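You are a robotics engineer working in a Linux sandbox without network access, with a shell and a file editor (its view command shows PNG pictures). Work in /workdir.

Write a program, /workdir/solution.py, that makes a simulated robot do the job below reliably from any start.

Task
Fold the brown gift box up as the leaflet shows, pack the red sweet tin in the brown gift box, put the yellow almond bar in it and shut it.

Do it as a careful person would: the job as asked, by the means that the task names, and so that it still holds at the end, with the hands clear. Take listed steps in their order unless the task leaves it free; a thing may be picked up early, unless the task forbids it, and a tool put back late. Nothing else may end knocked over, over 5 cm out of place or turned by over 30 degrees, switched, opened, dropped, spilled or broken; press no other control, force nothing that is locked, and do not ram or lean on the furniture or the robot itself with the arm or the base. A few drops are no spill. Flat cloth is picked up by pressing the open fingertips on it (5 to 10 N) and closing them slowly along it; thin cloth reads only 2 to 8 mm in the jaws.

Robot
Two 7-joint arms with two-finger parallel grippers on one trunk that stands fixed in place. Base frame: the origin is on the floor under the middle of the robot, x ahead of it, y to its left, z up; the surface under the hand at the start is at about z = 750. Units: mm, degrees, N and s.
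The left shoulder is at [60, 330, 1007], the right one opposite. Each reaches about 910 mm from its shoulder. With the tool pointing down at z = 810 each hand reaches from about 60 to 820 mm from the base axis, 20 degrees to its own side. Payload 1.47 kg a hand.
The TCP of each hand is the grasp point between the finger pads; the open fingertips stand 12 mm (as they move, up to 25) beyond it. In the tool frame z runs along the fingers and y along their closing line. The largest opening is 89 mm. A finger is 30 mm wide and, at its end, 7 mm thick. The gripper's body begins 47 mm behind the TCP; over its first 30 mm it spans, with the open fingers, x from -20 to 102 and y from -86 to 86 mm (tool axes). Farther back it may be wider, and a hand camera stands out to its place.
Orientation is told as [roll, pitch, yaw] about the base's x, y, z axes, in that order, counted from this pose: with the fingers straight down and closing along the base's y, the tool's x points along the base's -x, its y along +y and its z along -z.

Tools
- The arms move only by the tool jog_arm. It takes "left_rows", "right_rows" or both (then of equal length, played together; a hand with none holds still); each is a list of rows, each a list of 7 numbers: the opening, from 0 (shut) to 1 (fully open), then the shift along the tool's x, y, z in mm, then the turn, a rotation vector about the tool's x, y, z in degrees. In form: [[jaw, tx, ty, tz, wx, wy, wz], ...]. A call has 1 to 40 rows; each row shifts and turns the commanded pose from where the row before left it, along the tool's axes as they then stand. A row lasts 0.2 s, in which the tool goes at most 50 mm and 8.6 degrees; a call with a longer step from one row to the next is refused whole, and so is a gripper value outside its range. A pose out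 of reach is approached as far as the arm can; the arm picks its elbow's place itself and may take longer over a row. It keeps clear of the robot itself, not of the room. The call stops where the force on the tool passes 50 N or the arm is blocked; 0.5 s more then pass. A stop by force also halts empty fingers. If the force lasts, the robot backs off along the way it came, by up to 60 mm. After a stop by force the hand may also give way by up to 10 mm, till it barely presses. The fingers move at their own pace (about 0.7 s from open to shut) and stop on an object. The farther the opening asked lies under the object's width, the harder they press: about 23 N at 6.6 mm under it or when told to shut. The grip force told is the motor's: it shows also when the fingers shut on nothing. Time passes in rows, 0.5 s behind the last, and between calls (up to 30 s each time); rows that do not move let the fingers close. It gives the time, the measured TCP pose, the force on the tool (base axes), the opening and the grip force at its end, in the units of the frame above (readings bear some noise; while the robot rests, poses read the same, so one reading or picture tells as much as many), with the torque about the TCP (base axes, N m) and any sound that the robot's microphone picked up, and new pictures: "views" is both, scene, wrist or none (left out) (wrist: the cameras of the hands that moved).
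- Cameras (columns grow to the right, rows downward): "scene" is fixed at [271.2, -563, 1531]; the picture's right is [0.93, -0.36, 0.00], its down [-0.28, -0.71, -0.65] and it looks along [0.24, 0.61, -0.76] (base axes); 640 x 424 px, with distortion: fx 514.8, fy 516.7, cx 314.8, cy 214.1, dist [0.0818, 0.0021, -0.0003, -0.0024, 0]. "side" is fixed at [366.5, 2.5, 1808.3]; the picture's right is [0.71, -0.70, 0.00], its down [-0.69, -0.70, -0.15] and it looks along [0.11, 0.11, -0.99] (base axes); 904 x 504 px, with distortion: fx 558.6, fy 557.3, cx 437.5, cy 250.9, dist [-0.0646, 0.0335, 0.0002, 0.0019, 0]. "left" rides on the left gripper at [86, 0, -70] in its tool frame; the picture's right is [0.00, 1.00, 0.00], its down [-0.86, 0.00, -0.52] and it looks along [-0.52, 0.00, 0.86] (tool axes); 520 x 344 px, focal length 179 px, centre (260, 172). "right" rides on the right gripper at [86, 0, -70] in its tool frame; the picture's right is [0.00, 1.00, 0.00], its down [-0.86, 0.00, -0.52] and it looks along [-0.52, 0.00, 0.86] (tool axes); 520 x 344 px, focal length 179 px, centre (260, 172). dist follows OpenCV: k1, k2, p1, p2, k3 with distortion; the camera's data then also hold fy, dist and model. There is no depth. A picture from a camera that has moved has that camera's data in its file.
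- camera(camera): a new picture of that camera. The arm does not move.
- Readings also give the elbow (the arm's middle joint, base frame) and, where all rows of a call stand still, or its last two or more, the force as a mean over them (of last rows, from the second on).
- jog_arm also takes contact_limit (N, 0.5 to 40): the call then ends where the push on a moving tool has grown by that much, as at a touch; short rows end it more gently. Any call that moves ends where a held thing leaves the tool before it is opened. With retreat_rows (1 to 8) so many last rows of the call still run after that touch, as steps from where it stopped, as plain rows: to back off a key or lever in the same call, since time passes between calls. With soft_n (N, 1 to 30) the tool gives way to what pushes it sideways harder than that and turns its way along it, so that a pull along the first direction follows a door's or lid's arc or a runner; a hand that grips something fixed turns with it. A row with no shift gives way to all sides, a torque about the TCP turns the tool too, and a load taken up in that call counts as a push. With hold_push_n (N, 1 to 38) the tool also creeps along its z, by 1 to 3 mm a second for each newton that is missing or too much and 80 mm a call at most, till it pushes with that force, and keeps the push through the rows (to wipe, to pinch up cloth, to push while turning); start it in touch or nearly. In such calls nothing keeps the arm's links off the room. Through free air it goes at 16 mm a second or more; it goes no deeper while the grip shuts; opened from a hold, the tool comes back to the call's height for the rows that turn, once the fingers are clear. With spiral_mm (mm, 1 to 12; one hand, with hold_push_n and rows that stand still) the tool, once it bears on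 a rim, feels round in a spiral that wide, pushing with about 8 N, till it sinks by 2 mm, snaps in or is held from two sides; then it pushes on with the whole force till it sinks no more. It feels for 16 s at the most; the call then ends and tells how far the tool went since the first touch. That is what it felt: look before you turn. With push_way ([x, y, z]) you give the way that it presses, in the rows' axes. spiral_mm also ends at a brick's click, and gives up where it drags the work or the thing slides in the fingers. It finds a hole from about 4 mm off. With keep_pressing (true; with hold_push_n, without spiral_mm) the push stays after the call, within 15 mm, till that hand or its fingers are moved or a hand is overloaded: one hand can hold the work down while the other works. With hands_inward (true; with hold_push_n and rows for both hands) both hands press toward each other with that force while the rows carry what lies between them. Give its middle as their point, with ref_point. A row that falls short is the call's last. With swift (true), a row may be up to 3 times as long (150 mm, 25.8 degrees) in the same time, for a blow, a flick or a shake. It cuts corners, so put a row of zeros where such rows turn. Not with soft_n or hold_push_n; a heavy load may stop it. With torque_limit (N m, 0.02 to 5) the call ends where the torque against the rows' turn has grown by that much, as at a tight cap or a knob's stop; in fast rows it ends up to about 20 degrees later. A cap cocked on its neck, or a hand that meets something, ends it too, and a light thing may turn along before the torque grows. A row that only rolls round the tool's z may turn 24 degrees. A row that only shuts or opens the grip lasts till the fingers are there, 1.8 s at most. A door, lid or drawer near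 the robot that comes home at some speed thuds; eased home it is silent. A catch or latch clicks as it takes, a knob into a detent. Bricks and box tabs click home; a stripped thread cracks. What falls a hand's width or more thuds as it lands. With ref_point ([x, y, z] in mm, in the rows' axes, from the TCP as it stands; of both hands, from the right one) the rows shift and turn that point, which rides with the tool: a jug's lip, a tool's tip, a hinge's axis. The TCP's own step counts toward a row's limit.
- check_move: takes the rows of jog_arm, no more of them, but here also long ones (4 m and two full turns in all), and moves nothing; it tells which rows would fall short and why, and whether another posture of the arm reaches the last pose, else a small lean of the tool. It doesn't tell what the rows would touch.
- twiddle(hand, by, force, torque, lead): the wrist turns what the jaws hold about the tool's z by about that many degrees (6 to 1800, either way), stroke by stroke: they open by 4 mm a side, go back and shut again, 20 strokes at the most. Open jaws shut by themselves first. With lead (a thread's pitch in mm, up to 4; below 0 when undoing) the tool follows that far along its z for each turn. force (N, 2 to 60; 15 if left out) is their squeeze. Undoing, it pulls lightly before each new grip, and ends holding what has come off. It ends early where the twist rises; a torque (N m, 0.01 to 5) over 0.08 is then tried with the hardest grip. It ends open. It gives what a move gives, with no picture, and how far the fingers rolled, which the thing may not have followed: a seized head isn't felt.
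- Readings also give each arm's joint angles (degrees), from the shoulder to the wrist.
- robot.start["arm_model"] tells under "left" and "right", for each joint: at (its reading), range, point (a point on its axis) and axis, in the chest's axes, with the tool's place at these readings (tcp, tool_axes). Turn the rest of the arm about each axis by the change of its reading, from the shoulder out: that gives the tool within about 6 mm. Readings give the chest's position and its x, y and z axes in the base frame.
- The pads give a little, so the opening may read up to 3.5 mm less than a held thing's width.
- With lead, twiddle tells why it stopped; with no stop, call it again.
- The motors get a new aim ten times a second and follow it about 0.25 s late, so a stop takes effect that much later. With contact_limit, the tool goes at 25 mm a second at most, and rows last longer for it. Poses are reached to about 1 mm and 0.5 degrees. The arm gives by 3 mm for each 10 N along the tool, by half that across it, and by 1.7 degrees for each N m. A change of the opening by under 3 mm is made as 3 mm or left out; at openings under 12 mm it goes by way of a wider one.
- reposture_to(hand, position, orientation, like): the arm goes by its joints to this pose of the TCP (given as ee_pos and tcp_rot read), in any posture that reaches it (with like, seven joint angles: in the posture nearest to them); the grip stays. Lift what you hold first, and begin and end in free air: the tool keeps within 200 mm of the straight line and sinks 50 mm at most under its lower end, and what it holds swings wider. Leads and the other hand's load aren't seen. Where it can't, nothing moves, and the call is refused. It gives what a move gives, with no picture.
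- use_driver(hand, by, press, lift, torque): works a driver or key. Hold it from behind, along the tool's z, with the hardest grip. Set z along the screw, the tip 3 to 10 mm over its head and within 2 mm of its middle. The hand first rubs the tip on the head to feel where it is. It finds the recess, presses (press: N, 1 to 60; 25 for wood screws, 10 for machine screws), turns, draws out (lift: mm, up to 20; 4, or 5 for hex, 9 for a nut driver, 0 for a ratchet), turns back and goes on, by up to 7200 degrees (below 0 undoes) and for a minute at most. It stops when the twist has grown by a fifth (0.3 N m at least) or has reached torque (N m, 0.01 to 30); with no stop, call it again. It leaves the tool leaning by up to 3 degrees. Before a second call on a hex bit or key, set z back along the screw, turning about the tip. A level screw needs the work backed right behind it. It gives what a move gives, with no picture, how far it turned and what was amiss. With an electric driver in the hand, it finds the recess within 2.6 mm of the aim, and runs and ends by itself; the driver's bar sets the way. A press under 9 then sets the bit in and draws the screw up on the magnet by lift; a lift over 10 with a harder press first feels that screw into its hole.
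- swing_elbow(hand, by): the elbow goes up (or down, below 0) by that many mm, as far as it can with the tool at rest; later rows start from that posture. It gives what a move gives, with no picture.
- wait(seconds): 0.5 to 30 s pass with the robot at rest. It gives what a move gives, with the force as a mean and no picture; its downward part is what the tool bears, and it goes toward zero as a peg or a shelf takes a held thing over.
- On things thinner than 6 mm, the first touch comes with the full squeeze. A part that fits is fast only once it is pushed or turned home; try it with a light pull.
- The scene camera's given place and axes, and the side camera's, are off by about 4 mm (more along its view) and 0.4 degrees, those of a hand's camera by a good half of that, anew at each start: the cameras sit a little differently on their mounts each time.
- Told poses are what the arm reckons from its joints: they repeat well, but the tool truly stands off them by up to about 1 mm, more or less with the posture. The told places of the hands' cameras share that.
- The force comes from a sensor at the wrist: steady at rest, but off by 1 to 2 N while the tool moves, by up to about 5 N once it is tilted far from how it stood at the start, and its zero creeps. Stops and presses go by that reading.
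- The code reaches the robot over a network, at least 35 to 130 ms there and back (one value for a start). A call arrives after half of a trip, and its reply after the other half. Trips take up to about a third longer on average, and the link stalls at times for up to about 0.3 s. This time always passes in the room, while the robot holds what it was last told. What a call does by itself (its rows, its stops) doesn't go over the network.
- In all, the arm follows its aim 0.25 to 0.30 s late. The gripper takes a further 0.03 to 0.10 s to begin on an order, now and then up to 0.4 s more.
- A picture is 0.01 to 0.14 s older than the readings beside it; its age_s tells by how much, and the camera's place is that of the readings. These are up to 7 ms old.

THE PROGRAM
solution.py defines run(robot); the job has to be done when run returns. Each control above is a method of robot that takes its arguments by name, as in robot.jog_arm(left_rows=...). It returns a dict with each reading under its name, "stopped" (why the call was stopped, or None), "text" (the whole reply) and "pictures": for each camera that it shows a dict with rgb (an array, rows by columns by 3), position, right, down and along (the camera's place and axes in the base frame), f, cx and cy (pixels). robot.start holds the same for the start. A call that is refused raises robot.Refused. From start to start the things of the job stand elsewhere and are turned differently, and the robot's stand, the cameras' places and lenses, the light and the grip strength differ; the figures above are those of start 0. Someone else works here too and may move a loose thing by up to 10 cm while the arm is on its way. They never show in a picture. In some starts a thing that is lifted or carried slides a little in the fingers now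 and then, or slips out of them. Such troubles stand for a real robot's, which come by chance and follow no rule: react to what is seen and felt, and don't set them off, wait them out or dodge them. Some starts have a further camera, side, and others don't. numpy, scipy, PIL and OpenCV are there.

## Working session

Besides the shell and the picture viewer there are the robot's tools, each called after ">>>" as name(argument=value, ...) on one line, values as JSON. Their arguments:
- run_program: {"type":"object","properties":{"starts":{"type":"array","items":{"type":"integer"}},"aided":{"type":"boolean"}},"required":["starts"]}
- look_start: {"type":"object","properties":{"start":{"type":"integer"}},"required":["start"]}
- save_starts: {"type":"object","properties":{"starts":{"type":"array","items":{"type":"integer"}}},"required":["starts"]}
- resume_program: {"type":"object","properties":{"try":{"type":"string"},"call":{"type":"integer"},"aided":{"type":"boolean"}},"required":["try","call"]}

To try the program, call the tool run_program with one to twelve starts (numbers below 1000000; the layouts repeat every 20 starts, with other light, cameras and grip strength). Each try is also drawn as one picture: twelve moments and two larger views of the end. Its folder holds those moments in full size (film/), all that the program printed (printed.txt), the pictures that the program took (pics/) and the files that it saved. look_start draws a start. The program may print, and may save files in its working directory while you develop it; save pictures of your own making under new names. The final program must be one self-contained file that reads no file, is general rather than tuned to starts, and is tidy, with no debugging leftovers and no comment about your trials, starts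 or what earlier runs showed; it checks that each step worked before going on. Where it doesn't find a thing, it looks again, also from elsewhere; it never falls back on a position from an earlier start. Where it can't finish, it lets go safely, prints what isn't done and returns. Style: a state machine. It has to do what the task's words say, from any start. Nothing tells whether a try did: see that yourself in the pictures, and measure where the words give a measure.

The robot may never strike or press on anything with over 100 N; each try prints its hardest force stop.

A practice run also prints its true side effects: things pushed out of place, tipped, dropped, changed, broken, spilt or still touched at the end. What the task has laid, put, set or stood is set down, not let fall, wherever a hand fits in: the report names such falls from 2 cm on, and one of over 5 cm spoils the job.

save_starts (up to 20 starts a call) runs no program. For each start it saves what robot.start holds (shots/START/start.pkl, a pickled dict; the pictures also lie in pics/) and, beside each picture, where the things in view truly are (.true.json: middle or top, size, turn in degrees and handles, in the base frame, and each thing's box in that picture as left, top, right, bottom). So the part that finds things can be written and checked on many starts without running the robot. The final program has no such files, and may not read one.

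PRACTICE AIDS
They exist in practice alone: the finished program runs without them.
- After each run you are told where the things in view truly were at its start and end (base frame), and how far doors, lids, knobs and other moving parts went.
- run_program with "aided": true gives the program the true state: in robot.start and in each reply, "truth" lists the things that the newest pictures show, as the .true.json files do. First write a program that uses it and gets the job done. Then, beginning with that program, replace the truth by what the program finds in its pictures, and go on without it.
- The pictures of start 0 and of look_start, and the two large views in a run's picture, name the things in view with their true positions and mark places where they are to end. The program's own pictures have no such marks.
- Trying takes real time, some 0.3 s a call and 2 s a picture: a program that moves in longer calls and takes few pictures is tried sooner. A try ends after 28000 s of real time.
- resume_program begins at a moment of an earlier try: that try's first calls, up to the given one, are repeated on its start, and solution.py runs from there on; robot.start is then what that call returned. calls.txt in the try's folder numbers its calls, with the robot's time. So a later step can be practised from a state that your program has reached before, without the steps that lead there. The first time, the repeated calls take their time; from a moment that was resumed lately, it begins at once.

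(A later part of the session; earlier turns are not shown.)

>>> run_program(starts=[122,139,159,142,143,144,145,146,147,150], aided=true)

```text
start 122: the program ran to its end; ended at 378 s after 263 calls; force stops 0; side effects: none; picture: runs/042_start122/film.png
truly, at the start (base frame, mm): brown gift box middle [531.0, -23.0, 751.0], turned -89.0 degrees; red sweet tin middle [528.0, 261.0, 760.0], turned -79.0 degrees; brown gift box inside top [535.0, -23.0, 753.0], turned -89.0 degrees; yellow almond bar middle [536.0, -359.0, 759.0], turned -93.0 degrees; brown gift box left front ear middle [436.0, 100.0, 751.0], turned to -0.0 degrees (shut 90.0, open 0.0); brown gift box left outer wall middle [530.0, 107.0, 751.0], turned to 0.0 degrees (shut 90.0, open 0.0); brown gift box left wall top middle [529.0, 142.0, 751.0], turned to 0.0 degrees (shut 90.0, open 0.0); brown gift box left inner wall middle [529.0, 176.0, 751.0], turned to 0.0 degrees (shut 90.0, open 0.0); brown gift box front wall middle [436.0, -24.0, 751.0], turned to 0.0 degrees (shut 90.0, open 0.0); brown gift box left back ear middle [624.0, 102.0, 751.0], turned to 0.0 degrees (shut 90.0, open 0.0); brown gift box back wall middle [627.0, -22.0, 751.0], turned to -0.0 degrees (shut 90.0, open 0.0); brown gift box right front ear middle [439.0, -148.0, 751.0], turned to -0.0 degrees (shut 90.0, open 0.0); brown gift box left lid wing middle [721.0, 90.0, 751.0], turned to 0.0 degrees (shut 90.0, open 0.0); brown gift box right outer wall middle [533.0, -153.0, 751.0], turned to 0.0 degrees (shut 90.0, open 0.0); brown gift box lid middle [721.0, -20.0, 751.0], turned to -0.0 degrees (shut 90.0, open 0.0); brown gift box right wall top middle [533.0, -188.0, 751.0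], turned to 0.0 degrees (shut 90.0, open 0.0)
truly, at the end (base frame, mm): brown gift box middle [474.0, -28.0, 751.0], turned -89.0 degrees; brown gift box left wall top middle [472.0, 68.0, 814.0], turned to 91.2 degrees (shut 90.0, open 0.0); brown gift box right wall top middle [476.0, -123.0, 814.0], turned to 91.7 degrees (shut 90.0, open 0.0); brown gift box left outer wall middle [472.0, 71.0, 783.0], turned to 89.6 degrees (shut 90.0, open 0.0); brown gift box right outer wall middle [476.0, -126.0, 783.0], turned to 89.6 degrees (shut 90.0, open 0.0); brown gift box left inner wall middle [472.0, 64.0, 783.0], turned to 88.1 degrees (shut 90.0, open 0.0); brown gift box right inner wall middle [476.0, -119.0, 783.0], turned to 87.6 degrees (shut 90.0, open 0.0); brown gift box right lid wing middle [476.0, -110.0, 789.0], turned to 100.0 degrees (shut 90.0, open 0.0); brown gift box left lid wing middle [472.0, 54.0, 789.0], turned to 102.7 degrees (shut 90.0, open 0.0); brown gift box lid middle [474.0, -28.0, 812.0], turned to 90.9 degrees (shut 90.0, open 0.0); brown gift box front wall middle [410.0, -29.0, 783.0], turned to 89.2 degrees (shut 90.0, open 0.0); brown gift box tuck flap middle [413.0, -29.0, 782.0], turned to 88.7 degrees (shut 90.0, open 0.0); brown gift box back wall middle [537.0, -26.0, 783.0], turned to 91.2 degrees (shut 90.0, open 0.0); lid middle [835.0, 225.0, 849.0], turned -75.0 degrees; carob jar middle [835.0, 225.0, 801.0], turned -75.0 degrees; small dish middle [835.0, -395.0, 763.0], turned -90.0 degrees
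truly, parts that move: brown gift box left front ear turns from 90 (shut) to 0 (open) degrees: -0 at the start, -16.4 to 166 on the way, 89.6 at the end; brown gift box left outer wall turns from 90 (shut) to 0 (open) degrees: 0 at the start, 0 to 90.4 on the way, 89.6 at the end; brown gift box left wall top turns from 90 (shut) to 0 (open) degrees: 0 at the start, -0.1 to 98.8 on the way, 91.2 at the end; brown gift box left inner wall turns from 90 (shut) to 0 (open) degrees: 0 at the start, 0 to 108.2 on the way, 88.1 at the end; brown gift box front wall turns from 90 (shut) to 0 (open) degrees: 0 at the start, 0 to 142.7 on the way, 89.2 at the end; brown gift box left back ear turns from 90 (shut) to 0 (open) degrees: 0 at the start, -78.4 to 155.7 on the way, 89.6 at the end; brown gift box back wall turns from 90 (shut) to 0 (open) degrees: -0 at the start, -0 to 162.5 on the way, 91.2 at the end; brown gift box right front ear turns from 90 (shut) to 0 (open) degrees: -0 at the start, -16.4 to 167.2 on the way, 89.6 at the end
The box is folded, packed and shut.

start 139: the program ran to its end; ended at 382 s after 273 calls; force stops 0; side effects: none; picture: runs/042_start139/film.png
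truly, at the start (base frame, mm): brown gift box middle [482.0, 25.0, 751.0], turned -101.0 degrees; red sweet tin middle [501.0, 312.0, 760.0], turned -116.0 degrees; brown gift box inside top [486.0, 24.0, 753.0], turned -101.0 degrees; yellow almond bar middle [497.0, -305.0, 759.0], turned -99.0 degrees; brown gift box right front ear middle [365.0, -78.0, 751.0], turned to -0.0 degrees (shut 90.0, open 0.0); brown gift box right inner wall middle [443.0, -170.0, 751.0], turned to 0.0 degrees (shut 90.0, open 0.0); brown gift box right wall top middle [450.0, -137.0, 751.0], turned to 0.0 degrees (shut 90.0, open 0.0); brown gift box right outer wall middle [457.0, -103.0, 751.0], turned to 0.0 degrees (shut 90.0, open 0.0); brown gift box left front ear middle [413.0, 164.0, 751.0], turned to -0.0 degrees (shut 90.0, open 0.0); brown gift box front wall middle [388.0, 43.0, 751.0], turned to 0.0 degrees (shut 90.0, open 0.0); brown gift box left outer wall middle [507.0, 152.0, 751.0], turned to 0.0 degrees (shut 90.0, open 0.0); brown gift box left wall top middle [514.0, 187.0, 751.0], turned to 0.0 degrees (shut 90.0, open 0.0); brown gift box right back ear middle [550.0, -115.0, 751.0], turned to 0.0 degrees (shut 90.0, open 0.0); brown gift box left inner wall middle [520.0, 220.0, 751.0], turned to 0.0 degrees (shut 90.0, open 0.0); brown gift box left back ear middle [598.0, 128.0, 751.0], turned to 0.0 degrees (shut 90.0, open 0.0); brown gift box back wall middle [576.0, 6.0, 751.0], turned to -0.0 degrees (shut 90.0, open 0.0)
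truly, at the end (base frame, mm): brown gift box middle [450.0, 32.0, 751.0], turned -93.0 degrees; brown gift box right wall top middle [445.0, -63.0, 815.0], turned to 89.6 degrees (shut 90.0, open 0.0); brown gift box left wall top middle [454.0, 127.0, 814.0], turned to 91.1 degrees (shut 90.0, open 0.0); brown gift box right outer wall middle [445.0, -67.0, 783.0], turned to 89.6 degrees (shut 90.0, open 0.0); brown gift box right inner wall middle [445.0, -59.0, 784.0], turned to 89.7 degrees (shut 90.0, open 0.0); brown gift box right lid wing middle [445.0, -50.0, 789.0], turned to 103.0 degrees (shut 90.0, open 0.0); brown gift box left outer wall middle [454.0, 130.0, 783.0], turned to 89.6 degrees (shut 90.0, open 0.0); brown gift box left inner wall middle [454.0, 123.0, 783.0], turned to 88.2 degrees (shut 90.0, open 0.0); brown gift box left lid wing middle [453.0, 115.0, 789.0], turned to 99.6 degrees (shut 90.0, open 0.0); brown gift box lid middle [450.0, 32.0, 812.0], turned to 90.9 degrees (shut 90.0, open 0.0); brown gift box front wall middle [385.0, 35.0, 783.0], turned to 89.2 degrees (shut 90.0, open 0.0); brown gift box tuck flap middle [388.0, 35.0, 782.0], turned to 88.7 degrees (shut 90.0, open 0.0); brown gift box back wall middle [513.0, 29.0, 783.0], turned to 91.2 degrees (shut 90.0, open 0.0); lid middle [785.0, 275.0, 849.0], turned -75.0 degrees; carob jar middle [785.0, 275.0, 801.0], turned -75.0 degrees; green napkin middle [735.0, 557.0, 768.0], its own corners [[623.0, 605.0, 754.0], [674.0, 533.0, 751.0], [776.0, 558.0, 751.0], [733.0, 671.0, 752.0]], 22% lying open
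truly, parts that move: brown gift box right front ear turns from 90 (shut) to 0 (open) degrees: -0 at the start, -17.8 to 162 on the way, 89.6 at the end; brown gift box right inner wall turns from 90 (shut) to 0 (open) degrees: 0 at the start, 0 to 109.4 on the way, 89.7 at the end; brown gift box right wall top turns from 90 (shut) to 0 (open) degrees: 0 at the start, 0 to 94 on the way, 89.6 at the end; brown gift box right outer wall turns from 90 (shut) to 0 (open) degrees: 0 at the start, 0 to 90.4 on the way, 89.6 at the end; brown gift box left front ear turns from 90 (shut) to 0 (open) degrees: -0 at the start, -17.8 to 165.7 on the way, 89.6 at the end; brown gift box front wall turns from 90 (shut) to 0 (open) degrees: 0 at the start, 0 to 143.2 on the way, 89.2 at the end; brown gift box left outer wall turns from 90 (shut) to 0 (open) degrees: 0 at the start, 0 to 90.4 on the way, 89.6 at the end; brown gift box left wall top turns from 90 (shut) to 0 (open) degrees: 0 at the start, -0.4 to 99.2 on the way, 91.1 at the end
While trying to raise the back wall: the front wall is not in the fingers.
The box is folded, packed and shut.

start 159: the program ran to its end; ended at 381 s after 257 calls; force stops 0; side effects: none; picture: runs/042_start159/film.png
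truly, at the start (base frame, mm): brown gift box middle [482.0, 25.0, 751.0], turned -101.0 degrees; red sweet tin middle [501.0, 312.0, 760.0], turned -116.0 degrees; brown gift box inside top [486.0, 24.0, 753.0], turned -101.0 degrees; yellow almond bar middle [497.0, -305.0, 759.0], turned -99.0 degrees; brown gift box left front ear middle [413.0, 164.0, 751.0], turned to -0.0 degrees (shut 90.0, open 0.0); brown gift box left wall top middle [514.0, 187.0, 751.0], turned to 0.0 degrees (shut 90.0, open 0.0); brown gift box left outer wall middle [507.0, 152.0, 751.0], turned to 0.0 degrees (shut 90.0, open 0.0); brown gift box left inner wall middle [520.0, 220.0, 751.0], turned to 0.0 degrees (shut 90.0, open 0.0); brown gift box right inner wall middle [443.0, -171.0, 751.0], turned to 0.0 degrees (shut 90.0, open 0.0); brown gift box right wall top middle [450.0, -137.0, 751.0], turned to 0.0 degrees (shut 90.0, open 0.0); brown gift box right outer wall middle [457.0, -103.0, 751.0], turned to 0.0 degrees (shut 90.0, open 0.0); brown gift box right front ear middle [365.0, -78.0, 751.0], turned to -0.0 degrees (shut 90.0, open 0.0); brown gift box front wall middle [388.0, 43.0, 751.0], turned to 0.0 degrees (shut 90.0, open 0.0); brown gift box right back ear middle [550.0, -115.0, 751.0], turned to 0.0 degrees (shut 90.0, open 0.0); brown gift box left back ear middle [598.0, 128.0, 751.0], turned to 0.0 degrees (shut 90.0, open 0.0); brown gift box right lid wing middle [647.0, -121.0, 751.0], turned to 0.0 degrees (shut 90.0, open 0.0)
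truly, at the end (base frame, mm): brown gift box middle [445.0, 37.0, 751.0], turned -89.0 degrees; brown gift box left wall top middle [444.0, 132.0, 814.0], turned to 92.0 degrees (shut 90.0, open 0.0); brown gift box right wall top middle [446.0, -58.0, 814.0], turned to 94.0 degrees (shut 90.0, open 0.0); brown gift box left outer wall middle [444.0, 136.0, 783.0], turned to 89.6 degrees (shut 90.0, open 0.0); brown gift box right outer wall middle [446.0, -61.0, 783.0], turned to 89.6 degrees (shut 90.0, open 0.0); brown gift box left inner wall middle [444.0, 129.0, 783.0], turned to 87.4 degrees (shut 90.0, open 0.0); brown gift box right inner wall middle [446.0, -54.0, 783.0], turned to 85.4 degrees (shut 90.0, open 0.0); brown gift box left lid wing middle [444.0, 120.0, 789.0], turned to 99.9 degrees (shut 90.0, open 0.0); brown gift box right lid wing middle [445.0, -45.0, 789.0], turned to 103.1 degrees (shut 90.0, open 0.0); brown gift box lid middle [445.0, 37.0, 812.0], turned to 90.9 degrees (shut 90.0, open 0.0); brown gift box front wall middle [380.0, 36.0, 783.0], turned to 89.2 degrees (shut 90.0, open 0.0); brown gift box back wall middle [508.0, 38.0, 783.0], turned to 91.2 degrees (shut 90.0, open 0.0); lid middle [785.0, 275.0, 849.0], turned -75.0 degrees; carob jar middle [785.0, 275.0, 801.0], turned -75.0 degrees; small dish middle [785.0, -345.0, 763.0], turned -90.0 degrees; green napkin middle [735.0, 557.0, 768.0], its own corners [[623.0, 605.0, 754.0], [674.0, 532.0, 751.0], [776.0, 557.0, 751.0], [733.0, 671.0, 752.0]], 22% lying open
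truly, parts that move: brown gift box left front ear turns from 90 (shut) to 0 (open) degrees: -0 at the start, -15.5 to 165.2 on the way, 89.6 at the end; brown gift box left wall top turns from 90 (shut) to 0 (open) degrees: 0 at the start, -0.3 to 99 on the way, 92 at the end; brown gift box left outer wall turns from 90 (shut) to 0 (open) degrees: 0 at the start, 0 to 90.4 on the way, 89.6 at the end; brown gift box left inner wall turns from 90 (shut) to 0 (open) degrees: 0 at the start, 0 to 109.4 on the way, 87.4 at the end; brown gift box right inner wall turns from 90 (shut) to 0 (open) degrees: 0 at the start, 0 to 109.6 on the way, 85.4 at the end; brown gift box right wall top turns from 90 (shut) to 0 (open) degrees: 0 at the start, 0 to 98.8 on the way, 94 at the end; brown gift box right outer wall turns from 90 (shut) to 0 (open) degrees: 0 at the start, 0 to 90.4 on the way, 89.6 at the end; brown gift box right front ear turns from 90 (shut) to 0 (open) degrees: -0 at the start, -15.5 to 165 on the way, 89.6 at the end
The box is folded, packed and shut.

start 142: the program ran to its end; ended at 362 s after 257 calls; force stops 0; side effects: none; picture: runs/042_start142/film.png
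truly, at the start (base frame, mm): brown gift box middle [531.0, -23.0, 751.0], turned -89.0 degrees; red sweet tin middle [528.0, 261.0, 760.0], turned -79.0 degrees; brown gift box inside top [535.0, -23.0, 753.0], turned -89.0 degrees; yellow almond bar middle [536.0, -359.0, 759.0], turned -93.0 degrees; brown gift box left front ear middle [436.0, 100.0, 751.0], turned to -0.0 degrees (shut 90.0, open 0.0); brown gift box left wall top middle [529.0, 142.0, 751.0], turned to 0.0 degrees (shut 90.0, open 0.0); brown gift box left outer wall middle [530.0, 107.0, 751.0], turned to 0.0 degrees (shut 90.0, open 0.0); brown gift box left inner wall middle [529.0, 176.0, 751.0], turned to 0.0 degrees (shut 90.0, open 0.0); brown gift box right inner wall middle [534.0, -222.0, 751.0], turned to 0.0 degrees (shut 90.0, open 0.0); brown gift box front wall middle [436.0, -24.0, 751.0], turned to 0.0 degrees (shut 90.0, open 0.0); brown gift box right wall top middle [533.0, -188.0, 751.0], turned to 0.0 degrees (shut 90.0, open 0.0); brown gift box left back ear middle [624.0, 102.0, 751.0], turned to 0.0 degrees (shut 90.0, open 0.0); brown gift box right outer wall middle [533.0, -153.0, 751.0], turned to 0.0 degrees (shut 90.0, open 0.0); brown gift box right back ear middle [627.0, -145.0, 751.0], turned to 0.0 degrees (shut 90.0, open 0.0); brown gift box right front ear middle [439.0, -148.0, 751.0], turned to -0.0 degrees (shut 90.0, open 0.0); brown gift box back wall middle [627.0, -22.0, 751.0], turned to -0.0 degrees (shut 90.0, open 0.0)
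truly, at the end (base frame, mm): brown gift box middle [477.0, -28.0, 751.0], turned -91.0 degrees; brown gift box left wall top middle [478.0, 67.0, 814.0], turned to 90.9 degrees (shut 90.0, open 0.0); brown gift box right wall top middle [476.0, -123.0, 815.0], turned to 89.5 degrees (shut 90.0, open 0.0); brown gift box left outer wall middle [478.0, 71.0, 783.0], turned to 89.6 degrees (shut 90.0, open 0.0); brown gift box right outer wall middle [476.0, -126.0, 783.0], turned to 89.6 degrees (shut 90.0, open 0.0); brown gift box left inner wall middle [478.0, 63.0, 783.0], turned to 88.4 degrees (shut 90.0, open 0.0); brown gift box right inner wall middle [476.0, -119.0, 784.0], turned to 89.8 degrees (shut 90.0, open 0.0); brown gift box left lid wing middle [478.0, 54.0, 789.0], turned to 102.9 degrees (shut 90.0, open 0.0); brown gift box right lid wing middle [476.0, -111.0, 789.0], turned to 99.8 degrees (shut 90.0, open 0.0); brown gift box lid middle [477.0, -28.0, 812.0], turned to 90.9 degrees (shut 90.0, open 0.0); brown gift box front wall middle [413.0, -27.0, 783.0], turned to 89.2 degrees (shut 90.0, open 0.0); brown gift box tuck flap middle [416.0, -27.0, 782.0], turned to 88.7 degrees (shut 90.0, open 0.0); brown gift box back wall middle [540.0, -29.0, 783.0], turned to 91.2 degrees (shut 90.0, open 0.0); lid middle [835.0, 225.0, 849.0], turned -75.0 degrees; carob jar middle [835.0, 225.0, 801.0], turned -75.0 degrees; small dish middle [835.0, -395.0, 763.0], turned -90.0 degrees
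truly, parts that move: brown gift box left front ear turns from 90 (shut) to 0 (open) degrees: -0 at the start, -18.9 to 163.7 on the way, 89.6 at the end; brown gift box left wall top turns from 90 (shut) to 0 (open) degrees: 0 at the start, 0 to 90.9 on the way, 90.9 at the end; brown gift box left outer wall turns from 90 (shut) to 0 (open) degrees: 0 at the start, -0.1 to 90.4 on the way, 89.6 at the end; brown gift box left inner wall turns from 90 (shut) to 0 (open) degrees: 0 at the start, 0 to 109.7 on the way, 88.4 at the end; brown gift box right inner wall turns from 90 (shut) to 0 (open) degrees: 0 at the start, 0 to 110 on the way, 89.8 at the end; brown gift box front wall turns from 90 (shut) to 0 (open) degrees: 0 at the start, 0 to 143.6 on the way, 89.2 at the end; brown gift box right wall top turns from 90 (shut) to 0 (open) degrees: 0 at the start, -0.3 to 99.3 on the way, 89.5 at the end; brown gift box left back ear turns from 90 (shut) to 0 (open) degrees: 0 at the start, -78.1 to 158.2 on the way, 89.6 at the end
The box is folded, packed and shut.

start 143: the program ran to its end; ended at 418 s after 281 calls; force stops 0; side effects: none; picture: runs/042_start143/film.png
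truly, at the start (base frame, mm): brown gift box middle [572.0, -99.0, 751.0], turned -94.0 degrees; red sweet tin middle [595.0, 208.0, 760.0], turned -88.0 degrees; brown gift box inside top [576.0, -99.0, 753.0], turned -94.0 degrees; yellow almond bar middle [600.0, -410.0, 759.0], turned -90.0 degrees; brown gift box left front ear middle [487.0, 31.0, 751.0], turned to -0.0 degrees (shut 90.0, open 0.0); brown gift box left inner wall middle [586.0, 100.0, 751.0], turned to 0.0 degrees (shut 90.0, open 0.0); brown gift box left wall top middle [584.0, 66.0, 751.0], turned to 0.0 degrees (shut 90.0, open 0.0); brown gift box left outer wall middle [581.0, 31.0, 751.0], turned to 0.0 degrees (shut 90.0, open 0.0); brown gift box front wall middle [477.0, -92.0, 751.0], turned to 0.0 degrees (shut 90.0, open 0.0); brown gift box left back ear middle [675.0, 18.0, 751.0], turned to 0.0 degrees (shut 90.0, open 0.0); brown gift box back wall middle [668.0, -105.0, 751.0], turned to -0.0 degrees (shut 90.0, open 0.0); brown gift box right front ear middle [470.0, -215.0, 751.0], turned to -0.0 degrees (shut 90.0, open 0.0); brown gift box left lid wing middle [770.0, -1.0, 751.0], turned to 0.0 degrees (shut 90.0, open 0.0); brown gift box right outer wall middle [564.0, -228.0, 751.0], turned to 0.0 degrees (shut 90.0, open 0.0)
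truly, at the end (base frame, mm): brown gift box middle [508.0, -96.0, 751.0], turned -92.0 degrees; brown gift box left wall top middle [510.0, -1.0, 814.0], turned to 93.8 degrees (shut 90.0, open 0.0); brown gift box right wall top middle [505.0, -191.0, 814.0], turned to 91.3 degrees (shut 90.0, open 0.0); brown gift box left outer wall middle [511.0, 3.0, 783.0], turned to 89.6 degrees (shut 90.0, open 0.0); brown gift box right outer wall middle [505.0, -194.0, 783.0], turned to 89.6 degrees (shut 90.0, open 0.0); brown gift box left inner wall middle [510.0, -5.0, 783.0], turned to 85.6 degrees (shut 90.0, open 0.0); brown gift box right inner wall middle [505.0, -187.0, 783.0], turned to 88.1 degrees (shut 90.0, open 0.0); brown gift box left lid wing middle [510.0, -14.0, 789.0], turned to 101.9 degrees (shut 90.0, open 0.0); brown gift box right lid wing middle [505.0, -178.0, 789.0], turned to 100.6 degrees (shut 90.0, open 0.0); brown gift box lid middle [508.0, -96.0, 812.0], turned to 90.9 degrees (shut 90.0, open 0.0); brown gift box front wall middle [443.0, -94.0, 783.0], turned to 89.2 degrees (shut 90.0, open 0.0); brown gift box tuck flap middle [446.0, -94.0, 782.0], turned to 88.7 degrees (shut 90.0, open 0.0); brown gift box back wall middle [571.0, -98.0, 783.0], turned to 91.2 degrees (shut 90.0, open 0.0); lid middle [885.0, 175.0, 849.0], turned -75.0 degrees; carob jar middle [885.0, 175.0, 801.0], turned -75.0 degrees
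truly, parts that move: brown gift box left front ear turns from 90 (shut) to 0 (open) degrees: -0 at the start, -23.8 to 166 on the way, 89.6 at the end; brown gift box left inner wall turns from 90 (shut) to 0 (open) degrees: 0 at the start, 0 to 107.9 on the way, 85.6 at the end; brown gift box left wall top turns from 90 (shut) to 0 (open) degrees: 0 at the start, 0 to 98.1 on the way, 93.8 at the end; brown gift box left outer wall turns from 90 (shut) to 0 (open) degrees: 0 at the start, 0 to 90.4 on the way, 89.6 at the end; brown gift box front wall turns from 90 (shut) to 0 (open) degrees: 0 at the start, 0 to 145.4 on the way, 89.2 at the end; brown gift box left back ear turns from 90 (shut) to 0 (open) degrees: 0 at the start, -77.9 to 154.4 on the way, 89.6 at the end; brown gift box back wall turns from 90 (shut) to 0 (open) degrees: -0 at the start, -0 to 162.4 on the way, 91.2 at the end; brown gift box right front ear turns from 90 (shut) to 0 (open) degrees: -0 at the start, -23.8 to 164.2 on the way, 89.6 at the end
While trying to pack the tin and the bar: a thing slipped out of the fingers.
The box is folded, packed and shut.

start 144: the program ran to its end; ended at 392 s after 277 calls; force stops 0; side effects: none; picture: runs/042_start144/film.png
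truly, at the start (base frame, mm): brown gift box middle [516.0, -102.0, 751.0], turned -74.0 degrees; red sweet tin middle [535.0, 204.0, 760.0], turned -77.0 degrees; brown gift box inside top [520.0, -101.0, 753.0], turned -74.0 degrees; yellow almond bar middle [542.0, -405.0, 759.0], turned -89.0 degrees; brown gift box left front ear middle [392.0, -9.0, 751.0], turned to -0.0 degrees (shut 90.0, open 0.0); brown gift box left inner wall middle [463.0, 89.0, 751.0], turned to 0.0 degrees (shut 90.0, open 0.0); brown gift box left wall top middle [472.0, 56.0, 751.0], turned to 0.0 degrees (shut 90.0, open 0.0); brown gift box left outer wall middle [482.0, 23.0, 751.0], turned to 0.0 degrees (shut 90.0, open 0.0); brown gift box right front ear middle [459.0, -247.0, 751.0], turned to -0.0 degrees (shut 90.0, open 0.0); brown gift box front wall middle [425.0, -128.0, 751.0], turned to 0.0 degrees (shut 90.0, open 0.0); brown gift box left back ear middle [574.0, 42.0, 751.0], turned to 0.0 degrees (shut 90.0, open 0.0); brown gift box right outer wall middle [551.0, -228.0, 751.0], turned to 0.0 degrees (shut 90.0, open 0.0); brown gift box right wall top middle [561.0, -261.0, 751.0], turned to 0.0 degrees (shut 90.0, open 0.0); brown gift box right inner wall middle [570.0, -294.0, 751.0], turned to 0.0 degrees (shut 90.0, open 0.0); brown gift box back wall middle [609.0, -77.0, 751.0], turned to -0.0 degrees (shut 90.0, open 0.0); brown gift box left lid wing middle [670.0, 55.0, 751.0], turned to 0.0 degrees (shut 90.0, open 0.0)
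truly, at the end (base frame, mm): brown gift box middle [472.0, -102.0, 751.0], turned -91.0 degrees; brown gift box left wall top middle [474.0, -7.0, 814.0], turned to 92.1 degrees (shut 90.0, open 0.0); brown gift box right wall top middle [471.0, -197.0, 814.0], turned to 90.8 degrees (shut 90.0, open 0.0); brown gift box left outer wall middle [474.0, -3.0, 783.0], turned to 89.6 degrees (shut 90.0, open 0.0); brown gift box right outer wall middle [470.0, -200.0, 783.0], turned to 89.6 degrees (shut 90.0, open 0.0); brown gift box left inner wall middle [473.0, -11.0, 783.0], turned to 87.3 degrees (shut 90.0, open 0.0); brown gift box right inner wall middle [471.0, -193.0, 783.0], turned to 88.5 degrees (shut 90.0, open 0.0); brown gift box right lid wing middle [471.0, -185.0, 789.0], turned to 99.7 degrees (shut 90.0, open 0.0); brown gift box left lid wing middle [473.0, -20.0, 789.0], turned to 103.1 degrees (shut 90.0, open 0.0); brown gift box lid middle [472.0, -102.0, 812.0], turned to 90.9 degrees (shut 90.0, open 0.0); brown gift box front wall middle [408.0, -101.0, 783.0], turned to 89.2 degrees (shut 90.0, open 0.0); brown gift box tuck flap middle [411.0, -101.0, 782.0], turned to 88.7 degrees (shut 90.0, open 0.0); brown gift box back wall middle [535.0, -103.0, 783.0], turned to 91.2 degrees (shut 90.0, open 0.0); lid middle [835.0, 175.0, 849.0], turned -75.0 degrees; carob jar middle [835.0, 175.0, 801.0], turned -75.0 degrees; small dish middle [835.0, -445.0, 763.0], turned -90.0 degrees
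truly, parts that move: brown gift box left front ear turns from 90 (shut) to 0 (open) degrees: -0 at the start, -27.8 to 166.1 on the way, 89.6 at the end; brown gift box left inner wall turns from 90 (shut) to 0 (open) degrees: 0 at the start, 0 to 109.1 on the way, 87.3 at the end; brown gift box left wall top turns from 90 (shut) to 0 (open) degrees: 0 at the start, 0 to 95.2 on the way, 92.1 at the end; brown gift box left outer wall turns from 90 (shut) to 0 (open) degrees: 0 at the start, 0 to 90.4 on the way, 89.6 at the end; brown gift box right front ear turns from 90 (shut) to 0 (open) degrees: -0 at the start, -27.8 to 163.8 on the way, 89.6 at the end; brown gift box front wall turns from 90 (shut) to 0 (open) degrees: 0 at the start, 0 to 146.8 on the way, 89.2 at the end; brown gift box left back ear turns from 90 (shut) to 0 (open) degrees: 0 at the start, -78.3 to 156.1 on the way, 89.6 at the end; brown gift box right outer wall turns from 90 (shut) to 0 (open) degrees: 0 at the start, 0 to 90.4 on the way, 89.6 at the end
While trying to pack the tin and the bar: a thing slipped out of the fingers.
The box is folded, packed and shut.

start 145: the program ran to its end; ended at 368 s after 260 calls; force stops 0; side effects: none; picture: runs/042_start145/film.png
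truly, at the start (base frame, mm): brown gift box middle [483.0, 132.0, 751.0], turned -86.0 degrees; red sweet tin middle [499.0, 417.0, 760.0], turned -103.0 degrees; brown gift box inside top [487.0, 132.0, 753.0], turned -86.0 degrees; yellow almond bar middle [493.0, -209.0, 759.0], turned -91.0 degrees; brown gift box left front ear middle [380.0, 248.0, 751.0], turned to -0.0 degrees (shut 90.0, open 0.0); brown gift box left outer wall middle [473.0, 262.0, 751.0], turned to 0.0 degrees (shut 90.0, open 0.0); brown gift box left wall top middle [471.0, 296.0, 751.0], turned to 0.0 degrees (shut 90.0, open 0.0); brown gift box left inner wall middle [468.0, 331.0, 751.0], turned to 0.0 degrees (shut 90.0, open 0.0); brown gift box front wall middle [388.0, 125.0, 751.0], turned to 0.0 degrees (shut 90.0, open 0.0); brown gift box right front ear middle [398.0, 2.0, 751.0], turned to -0.0 degrees (shut 90.0, open 0.0); brown gift box left back ear middle [568.0, 262.0, 751.0], turned to 0.0 degrees (shut 90.0, open 0.0); brown gift box right inner wall middle [498.0, -67.0, 751.0], turned to 0.0 degrees (shut 90.0, open 0.0); brown gift box right wall top middle [495.0, -32.0, 751.0], turned to 0.0 degrees (shut 90.0, open 0.0); brown gift box right outer wall middle [493.0, 2.0, 751.0], turned to 0.0 degrees (shut 90.0, open 0.0); brown gift box back wall middle [579.0, 139.0, 751.0], turned to -0.0 degrees (shut 90.0, open 0.0); brown gift box right back ear middle [586.0, 16.0, 751.0], turned to 0.0 degrees (shut 90.0, open 0.0)
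truly, at the end (base frame, mm): brown gift box middle [456.0, 141.0, 751.0], turned -91.0 degrees; brown gift box left wall top middle [458.0, 236.0, 815.0], turned to 89.9 degrees (shut 90.0, open 0.0); brown gift box right wall top middle [455.0, 46.0, 815.0], turned to 89.8 degrees (shut 90.0, open 0.0); brown gift box left outer wall middle [458.0, 240.0, 783.0], turned to 89.6 degrees (shut 90.0, open 0.0); brown gift box right outer wall middle [454.0, 42.0, 783.0], turned to 89.6 degrees (shut 90.0, open 0.0); brown gift box left inner wall middle [458.0, 232.0, 784.0], turned to 89.5 degrees (shut 90.0, open 0.0); brown gift box left lid wing middle [458.0, 224.0, 789.0], turned to 99.8 degrees (shut 90.0, open 0.0); brown gift box right inner wall middle [455.0, 50.0, 784.0], turned to 89.5 degrees (shut 90.0, open 0.0); brown gift box right lid wing middle [455.0, 59.0, 789.0], turned to 103.0 degrees (shut 90.0, open 0.0); brown gift box lid middle [457.0, 141.0, 812.0], turned to 90.9 degrees (shut 90.0, open 0.0); brown gift box front wall middle [392.0, 142.0, 783.0], turned to 89.2 degrees (shut 90.0, open 0.0); brown gift box tuck flap middle [395.0, 142.0, 782.0], turned to 88.7 degrees (shut 90.0, open 0.0); brown gift box back wall middle [520.0, 140.0, 783.0], turned to 91.2 degrees (shut 90.0, open 0.0); lid middle [785.0, 375.0, 849.0], turned -75.0 degrees; carob jar middle [785.0, 375.0, 801.0], turned -75.0 degrees; green napkin middle [735.0, 657.0, 768.0], its own corners [[623.0, 705.0, 754.0], [674.0, 632.0, 751.0], [776.0, 657.0, 751.0], [733.0, 771.0, 752.0]], 22% lying open
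truly, parts that move: brown gift box left front ear turns from 90 (shut) to 0 (open) degrees: -0 at the start, -14 to 166.3 on the way, 89.6 at the end; brown gift box left outer wall turns from 90 (shut) to 0 (open) degrees: 0 at the start, 0 to 90.4 on the way, 89.6 at the end; brown gift box left wall top turns from 90 (shut) to 0 (open) degrees: 0 at the start, -0.3 to 99.1 on the way, 89.9 at the end; brown gift box left inner wall turns from 90 (shut) to 0 (open) degrees: 0 at the start, 0 to 109.5 on the way, 89.5 at the end; brown gift box front wall turns from 90 (shut) to 0 (open) degrees: 0 at the start, 0 to 141.8 on the way, 89.2 at the end; brown gift box right front ear turns from 90 (shut) to 0 (open) degrees: -0 at the start, -14 to 163 on the way, 89.6 at the end; brown gift box left back ear turns from 90 (shut) to 0 (open) degrees: 0 at the start, -77.8 to 156.2 on the way, 89.6 at the end; brown gift box right inner wall turns from 90 (shut) to 0 (open) degrees: 0 at the start, 0 to 110.4 on the way, 89.5 at the end
The box is folded, packed and shut.

start 146: the program ran to its end; ended at 384 s after 274 calls; force stops 0; side effects: none; picture: runs/042_start146/film.png
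truly, at the start (base frame, mm): brown gift box middle [464.0, 4.0, 751.0], turned -81.0 degrees; red sweet tin middle [501.0, 302.0, 760.0], turned -87.0 degrees; brown gift box inside top [468.0, 4.0, 753.0], turned -81.0 degrees; yellow almond bar middle [509.0, -314.0, 759.0], turned -100.0 degrees; brown gift box left inner wall middle [432.0, 200.0, 751.0], turned to 0.0 degrees (shut 90.0, open 0.0); brown gift box left wall top middle [438.0, 166.0, 751.0], turned to 0.0 degrees (shut 90.0, open 0.0); brown gift box left outer wall middle [443.0, 132.0, 751.0], turned to 0.0 degrees (shut 90.0, open 0.0); brown gift box left front ear middle [351.0, 110.0, 751.0], turned to -0.0 degrees (shut 90.0, open 0.0); brown gift box right front ear middle [391.0, -134.0, 751.0], turned to -0.0 degrees (shut 90.0, open 0.0); brown gift box left back ear middle [537.0, 141.0, 751.0], turned to 0.0 degrees (shut 90.0, open 0.0); brown gift box right outer wall middle [485.0, -125.0, 751.0], turned to 0.0 degrees (shut 90.0, open 0.0); brown gift box right wall top middle [490.0, -159.0, 751.0], turned to 0.0 degrees (shut 90.0, open 0.0); brown gift box right inner wall middle [496.0, -193.0, 751.0], turned to 0.0 degrees (shut 90.0, open 0.0); brown gift box front wall middle [370.0, -12.0, 751.0], turned to 0.0 degrees (shut 90.0, open 0.0); brown gift box left lid wing middle [635.0, 143.0, 751.0], turned to 0.0 degrees (shut 90.0, open 0.0); brown gift box back wall middle [558.0, 19.0, 751.0], turned to -0.0 degrees (shut 90.0, open 0.0)
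truly, at the end (base frame, mm): brown gift box middle [445.0, 14.0, 751.0], turned -91.0 degrees; brown gift box left wall top middle [447.0, 109.0, 814.0], turned to 91.8 degrees (shut 90.0, open 0.0); brown gift box right wall top middle [444.0, -81.0, 815.0], turned to 89.8 degrees (shut 90.0, open 0.0); brown gift box left outer wall middle [447.0, 113.0, 783.0], turned to 89.6 degrees (shut 90.0, open 0.0); brown gift box right outer wall middle [444.0, -84.0, 783.0], turned to 89.6 degrees (shut 90.0, open 0.0); brown gift box left inner wall middle [447.0, 105.0, 783.0], turned to 87.6 degrees (shut 90.0, open 0.0); brown gift box right inner wall middle [444.0, -77.0, 784.0], turned to 89.5 degrees (shut 90.0, open 0.0); brown gift box left lid wing middle [446.0, 97.0, 789.0], turned to 99.8 degrees (shut 90.0, open 0.0); brown gift box right lid wing middle [444.0, -68.0, 789.0], turned to 103.1 degrees (shut 90.0, open 0.0); brown gift box lid middle [446.0, 14.0, 812.0], turned to 90.9 degrees (shut 90.0, open 0.0); brown gift box front wall middle [381.0, 15.0, 783.0], turned to 89.2 degrees (shut 90.0, open 0.0); brown gift box tuck flap middle [384.0, 15.0, 782.0], turned to 88.7 degrees (shut 90.0, open 0.0); brown gift box back wall middle [509.0, 13.0, 783.0], turned to 91.2 degrees (shut 90.0, open 0.0); lid middle [785.0, 275.0, 849.0], turned -75.0 degrees; carob jar middle [785.0, 275.0, 801.0], turned -75.0 degrees; small dish middle [785.0, -345.0, 763.0], turned -90.0 degrees
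truly, parts that move: brown gift box left inner wall turns from 90 (shut) to 0 (open) degrees: 0 at the start, 0 to 108.4 on the way, 87.6 at the end; brown gift box left wall top turns from 90 (shut) to 0 (open) degrees: 0 at the start, -0.3 to 99.3 on the way, 91.8 at the end; brown gift box left outer wall turns from 90 (shut) to 0 (open) degrees: 0 at the start, 0 to 90.4 on the way, 89.6 at the end; brown gift box left front ear turns from 90 (shut) to 0 (open) degrees: -0 at the start, -18.5 to 166.2 on the way, 89.6 at the end; brown gift box right front ear turns from 90 (shut) to 0 (open) degrees: -0 at the start, -18.5 to 166.5 on the way, 89.6 at the end; brown gift box left back ear turns from 90 (shut) to 0 (open) degrees: 0 at the start, -78 to 156.4 on the way, 89.6 at the end; brown gift box right outer wall turns from 90 (shut) to 0 (open) degrees: 0 at the start, 0 to 90.4 on the way, 89.6 at the end; brown gift box right wall top turns from 90 (shut) to 0 (open) degrees: 0 at the start, 0 to 94.4 on the way, 89.8 at the end
While trying to pack the tin and the bar: a thing slipped out of the fingers.
The box is folded, packed and shut.

start 147: the program ran to its end; ended at 358 s after 258 calls; force stops 0; side effects: none; picture: runs/042_start147/film.png
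truly, at the start (base frame, mm): brown gift box middle [520.0, -35.0, 751.0], turned -89.0 degrees; red sweet tin middle [553.0, 251.0, 760.0], turned -95.0 degrees; brown gift box inside top [524.0, -35.0, 753.0], turned -89.0 degrees; yellow almond bar middle [556.0, -364.0, 759.0], turned -81.0 degrees; brown gift box left front ear middle [424.0, 87.0, 751.0], turned to -0.0 degrees (shut 90.0, open 0.0); brown gift box left inner wall middle [517.0, 164.0, 751.0], turned to 0.0 degrees (shut 90.0, open 0.0); brown gift box left wall top middle [517.0, 130.0, 751.0], turned to 0.0 degrees (shut 90.0, open 0.0); brown gift box left outer wall middle [518.0, 95.0, 751.0], turned to 0.0 degrees (shut 90.0, open 0.0); brown gift box left back ear middle [612.0, 91.0, 751.0], turned to 0.0 degrees (shut 90.0, open 0.0); brown gift box front wall middle [425.0, -36.0, 751.0], turned to 0.0 degrees (shut 90.0, open 0.0); brown gift box right front ear middle [428.0, -160.0, 751.0], turned to -0.0 degrees (shut 90.0, open 0.0); brown gift box right outer wall middle [523.0, -165.0, 751.0], turned to 0.0 degrees (shut 90.0, open 0.0); brown gift box right wall top middle [523.0, -199.0, 751.0], turned to 0.0 degrees (shut 90.0, open 0.0); brown gift box back wall middle [616.0, -33.0, 751.0], turned to -0.0 degrees (shut 90.0, open 0.0); brown gift box right inner wall middle [524.0, -234.0, 751.0], turned to 0.0 degrees (shut 90.0, open 0.0); brown gift box left lid wing middle [709.0, 79.0, 751.0], turned to 0.0 degrees (shut 90.0, open 0.0)
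truly, at the end (base frame, mm): brown gift box left wall top middle [478.0, 55.0, 814.0], turned to 91.2 degrees (shut 90.0, open 0.0); brown gift box right wall top middle [471.0, -135.0, 814.0], turned to 91.9 degrees (shut 90.0, open 0.0); brown gift box left outer wall middle [478.0, 59.0, 783.0], turned to 89.6 degrees (shut 90.0, open 0.0); brown gift box right outer wall middle [471.0, -138.0, 783.0], turned to 89.6 degrees (shut 90.0, open 0.0); brown gift box left inner wall middle [478.0, 51.0, 783.0], turned to 88.2 degrees (shut 90.0, open 0.0); brown gift box right inner wall middle [471.0, -131.0, 783.0], turned to 87.4 degrees (shut 90.0, open 0.0); brown gift box left lid wing middle [477.0, 42.0, 789.0], turned to 103.1 degrees (shut 90.0, open 0.0); brown gift box right lid wing middle [471.0, -123.0, 789.0], turned to 99.7 degrees (shut 90.0, open 0.0); brown gift box lid middle [475.0, -40.0, 812.0], turned to 91.0 degrees (shut 90.0, open 0.0); brown gift box front wall middle [410.0, -37.0, 783.0], turned to 89.2 degrees (shut 90.0, open 0.0); brown gift box tuck flap middle [413.0, -38.0, 782.0], turned to 88.6 degrees (shut 90.0, open 0.0); brown gift box back wall middle [538.0, -42.0, 783.0], turned to 91.2 degrees (shut 90.0, open 0.0); lid middle [835.0, 225.0, 849.0], turned -75.0 degrees; carob jar middle [835.0, 225.0, 801.0], turned -75.0 degrees; small dish middle [835.0, -395.0, 763.0], turned -90.0 degrees
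truly, parts that move: brown gift box left front ear turns from 90 (shut) to 0 (open) degrees: -0 at the start, -13.3 to 167.6 on the way, 89.6 at the end; brown gift box left inner wall turns from 90 (shut) to 0 (open) degrees: 0 at the start, 0 to 110.3 on the way, 88.2 at the end; brown gift box left wall top turns from 90 (shut) to 0 (open) degrees: 0 at the start, -0.1 to 91.7 on the way, 91.2 at the end; brown gift box left outer wall turns from 90 (shut) to 0 (open) degrees: 0 at the start, 0 to 90.5 on the way, 89.6 at the end; brown gift box left back ear turns from 90 (shut) to 0 (open) degrees: 0 at the start, -78 to 153.6 on the way, 89.6 at the end; brown gift box front wall turns from 90 (shut) to 0 (open) degrees: 0 at the start, 0 to 141.5 on the way, 89.2 at the end; brown gift box right front ear turns from 90 (shut) to 0 (open) degrees: -0 at the start, -13.3 to 164.1 on the way, 89.6 at the end; brown gift box right outer wall turns from 90 (shut) to 0 (open) degrees: 0 at the start, -0.1 to 90.4 on the way, 89.6 at the end
The box is folded, packed and shut.

start 150: the program ran to its end; ended at 408 s after 296 calls; force stops 0; side effects: none; picture: runs/042_start150/film.png
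truly, at the start (base frame, mm): brown gift box middle [515.0, 51.0, 751.0], turned -79.0 degrees; red sweet tin middle [558.0, 355.0, 760.0], turned -79.0 degrees; brown gift box inside top [518.0, 52.0, 753.0], turned -79.0 degrees; yellow almond bar middle [543.0, -265.0, 759.0], turned -83.0 degrees; brown gift box left front ear middle [398.0, 154.0, 751.0], turned to -0.0 degrees (shut 90.0, open 0.0); brown gift box left outer wall middle [489.0, 179.0, 751.0], turned to 0.0 degrees (shut 90.0, open 0.0); brown gift box front wall middle [421.0, 33.0, 751.0], turned to 0.0 degrees (shut 90.0, open 0.0); brown gift box left wall top middle [482.0, 213.0, 751.0], turned to 0.0 degrees (shut 90.0, open 0.0); brown gift box left inner wall middle [476.0, 247.0, 751.0], turned to 0.0 degrees (shut 90.0, open 0.0); brown gift box left back ear middle [583.0, 191.0, 751.0], turned to 0.0 degrees (shut 90.0, open 0.0); brown gift box right front ear middle [446.0, -88.0, 751.0], turned to -0.0 degrees (shut 90.0, open 0.0); brown gift box back wall middle [608.0, 70.0, 751.0], turned to -0.0 degrees (shut 90.0, open 0.0)
truly, at the end (base frame, mm): brown gift box left wall top middle [473.0, 148.0, 815.0], turned to 90.3 degrees (shut 90.0, open 0.0); brown gift box right wall top middle [473.0, -43.0, 815.0], turned to 89.8 degrees (shut 90.0, open 0.0); brown gift box left outer wall middle [473.0, 151.0, 783.0], turned to 89.6 degrees (shut 90.0, open 0.0); brown gift box right outer wall middle [473.0, -46.0, 783.0], turned to 89.6 degrees (shut 90.0, open 0.0); brown gift box left inner wall middle [473.0, 144.0, 783.0], turned to 89.1 degrees (shut 90.0, open 0.0); brown gift box left lid wing middle [473.0, 136.0, 789.0], turned to 99.7 degrees (shut 90.0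, open 0.0); brown gift box right inner wall middle [473.0, -39.0, 784.0], turned to 89.5 degrees (shut 90.0, open 0.0); brown gift box right lid wing middle [473.0, -29.0, 789.0], turned to 103.1 degrees (shut 90.0, open 0.0); brown gift box lid middle [473.0, 53.0, 812.0], turned to 90.9 degrees (shut 90.0, open 0.0); brown gift box front wall middle [408.0, 53.0, 783.0], turned to 89.2 degrees (shut 90.0, open 0.0); brown gift box tuck flap middle [411.0, 53.0, 782.0], turned to 88.7 degrees (shut 90.0, open 0.0); brown gift box back wall middle [536.0, 53.0, 783.0], turned to 91.2 degrees (shut 90.0, open 0.0); lid middle [835.0, 325.0, 849.0], turned -75.0 degrees; carob jar middle [835.0, 325.0, 801.0], turned -75.0 degrees; small dish middle [835.0, -295.0, 763.0], turned -90.0 degrees
truly, parts that move: brown gift box left front ear turns from 90 (shut) to 0 (open) degrees: -0 at the start, -15.3 to 165.5 on the way, 89.6 at the end; brown gift box left outer wall turns from 90 (shut) to 0 (open) degrees: 0 at the start, 0 to 90.4 on the way, 89.6 at the end; brown gift box front wall turns from 90 (shut) to 0 (open) degrees: 0 at the start, 0 to 142.4 on the way, 89.2 at the end; brown gift box left wall top turns from 90 (shut) to 0 (open) degrees: 0 at the start, -0.3 to 99.3 on the way, 90.3 at the end; brown gift box left inner wall turns from 90 (shut) to 0 (open) degrees: 0 at the start, 0 to 109.4 on the way, 89.1 at the end; brown gift box left back ear turns from 90 (shut) to 0 (open) degrees: 0 at the start, -78.1 to 156.2 on the way, 89.6 at the end; brown gift box right front ear turns from 90 (shut) to 0 (open) degrees: -0 at the start, -15.3 to 165.5 on the way, 89.6 at the end; brown gift box back wall turns from 90 (shut) to 0 (open) degrees: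 -0 at the start, -0 to 162.4 on the way, 91.2 at the end
While trying to pack the tin and the bar: a thing slipped out of the fingers.
While trying to pack the tin and the bar: a thing slipped out of the fingers.
The box is folded, packed and shut.
```

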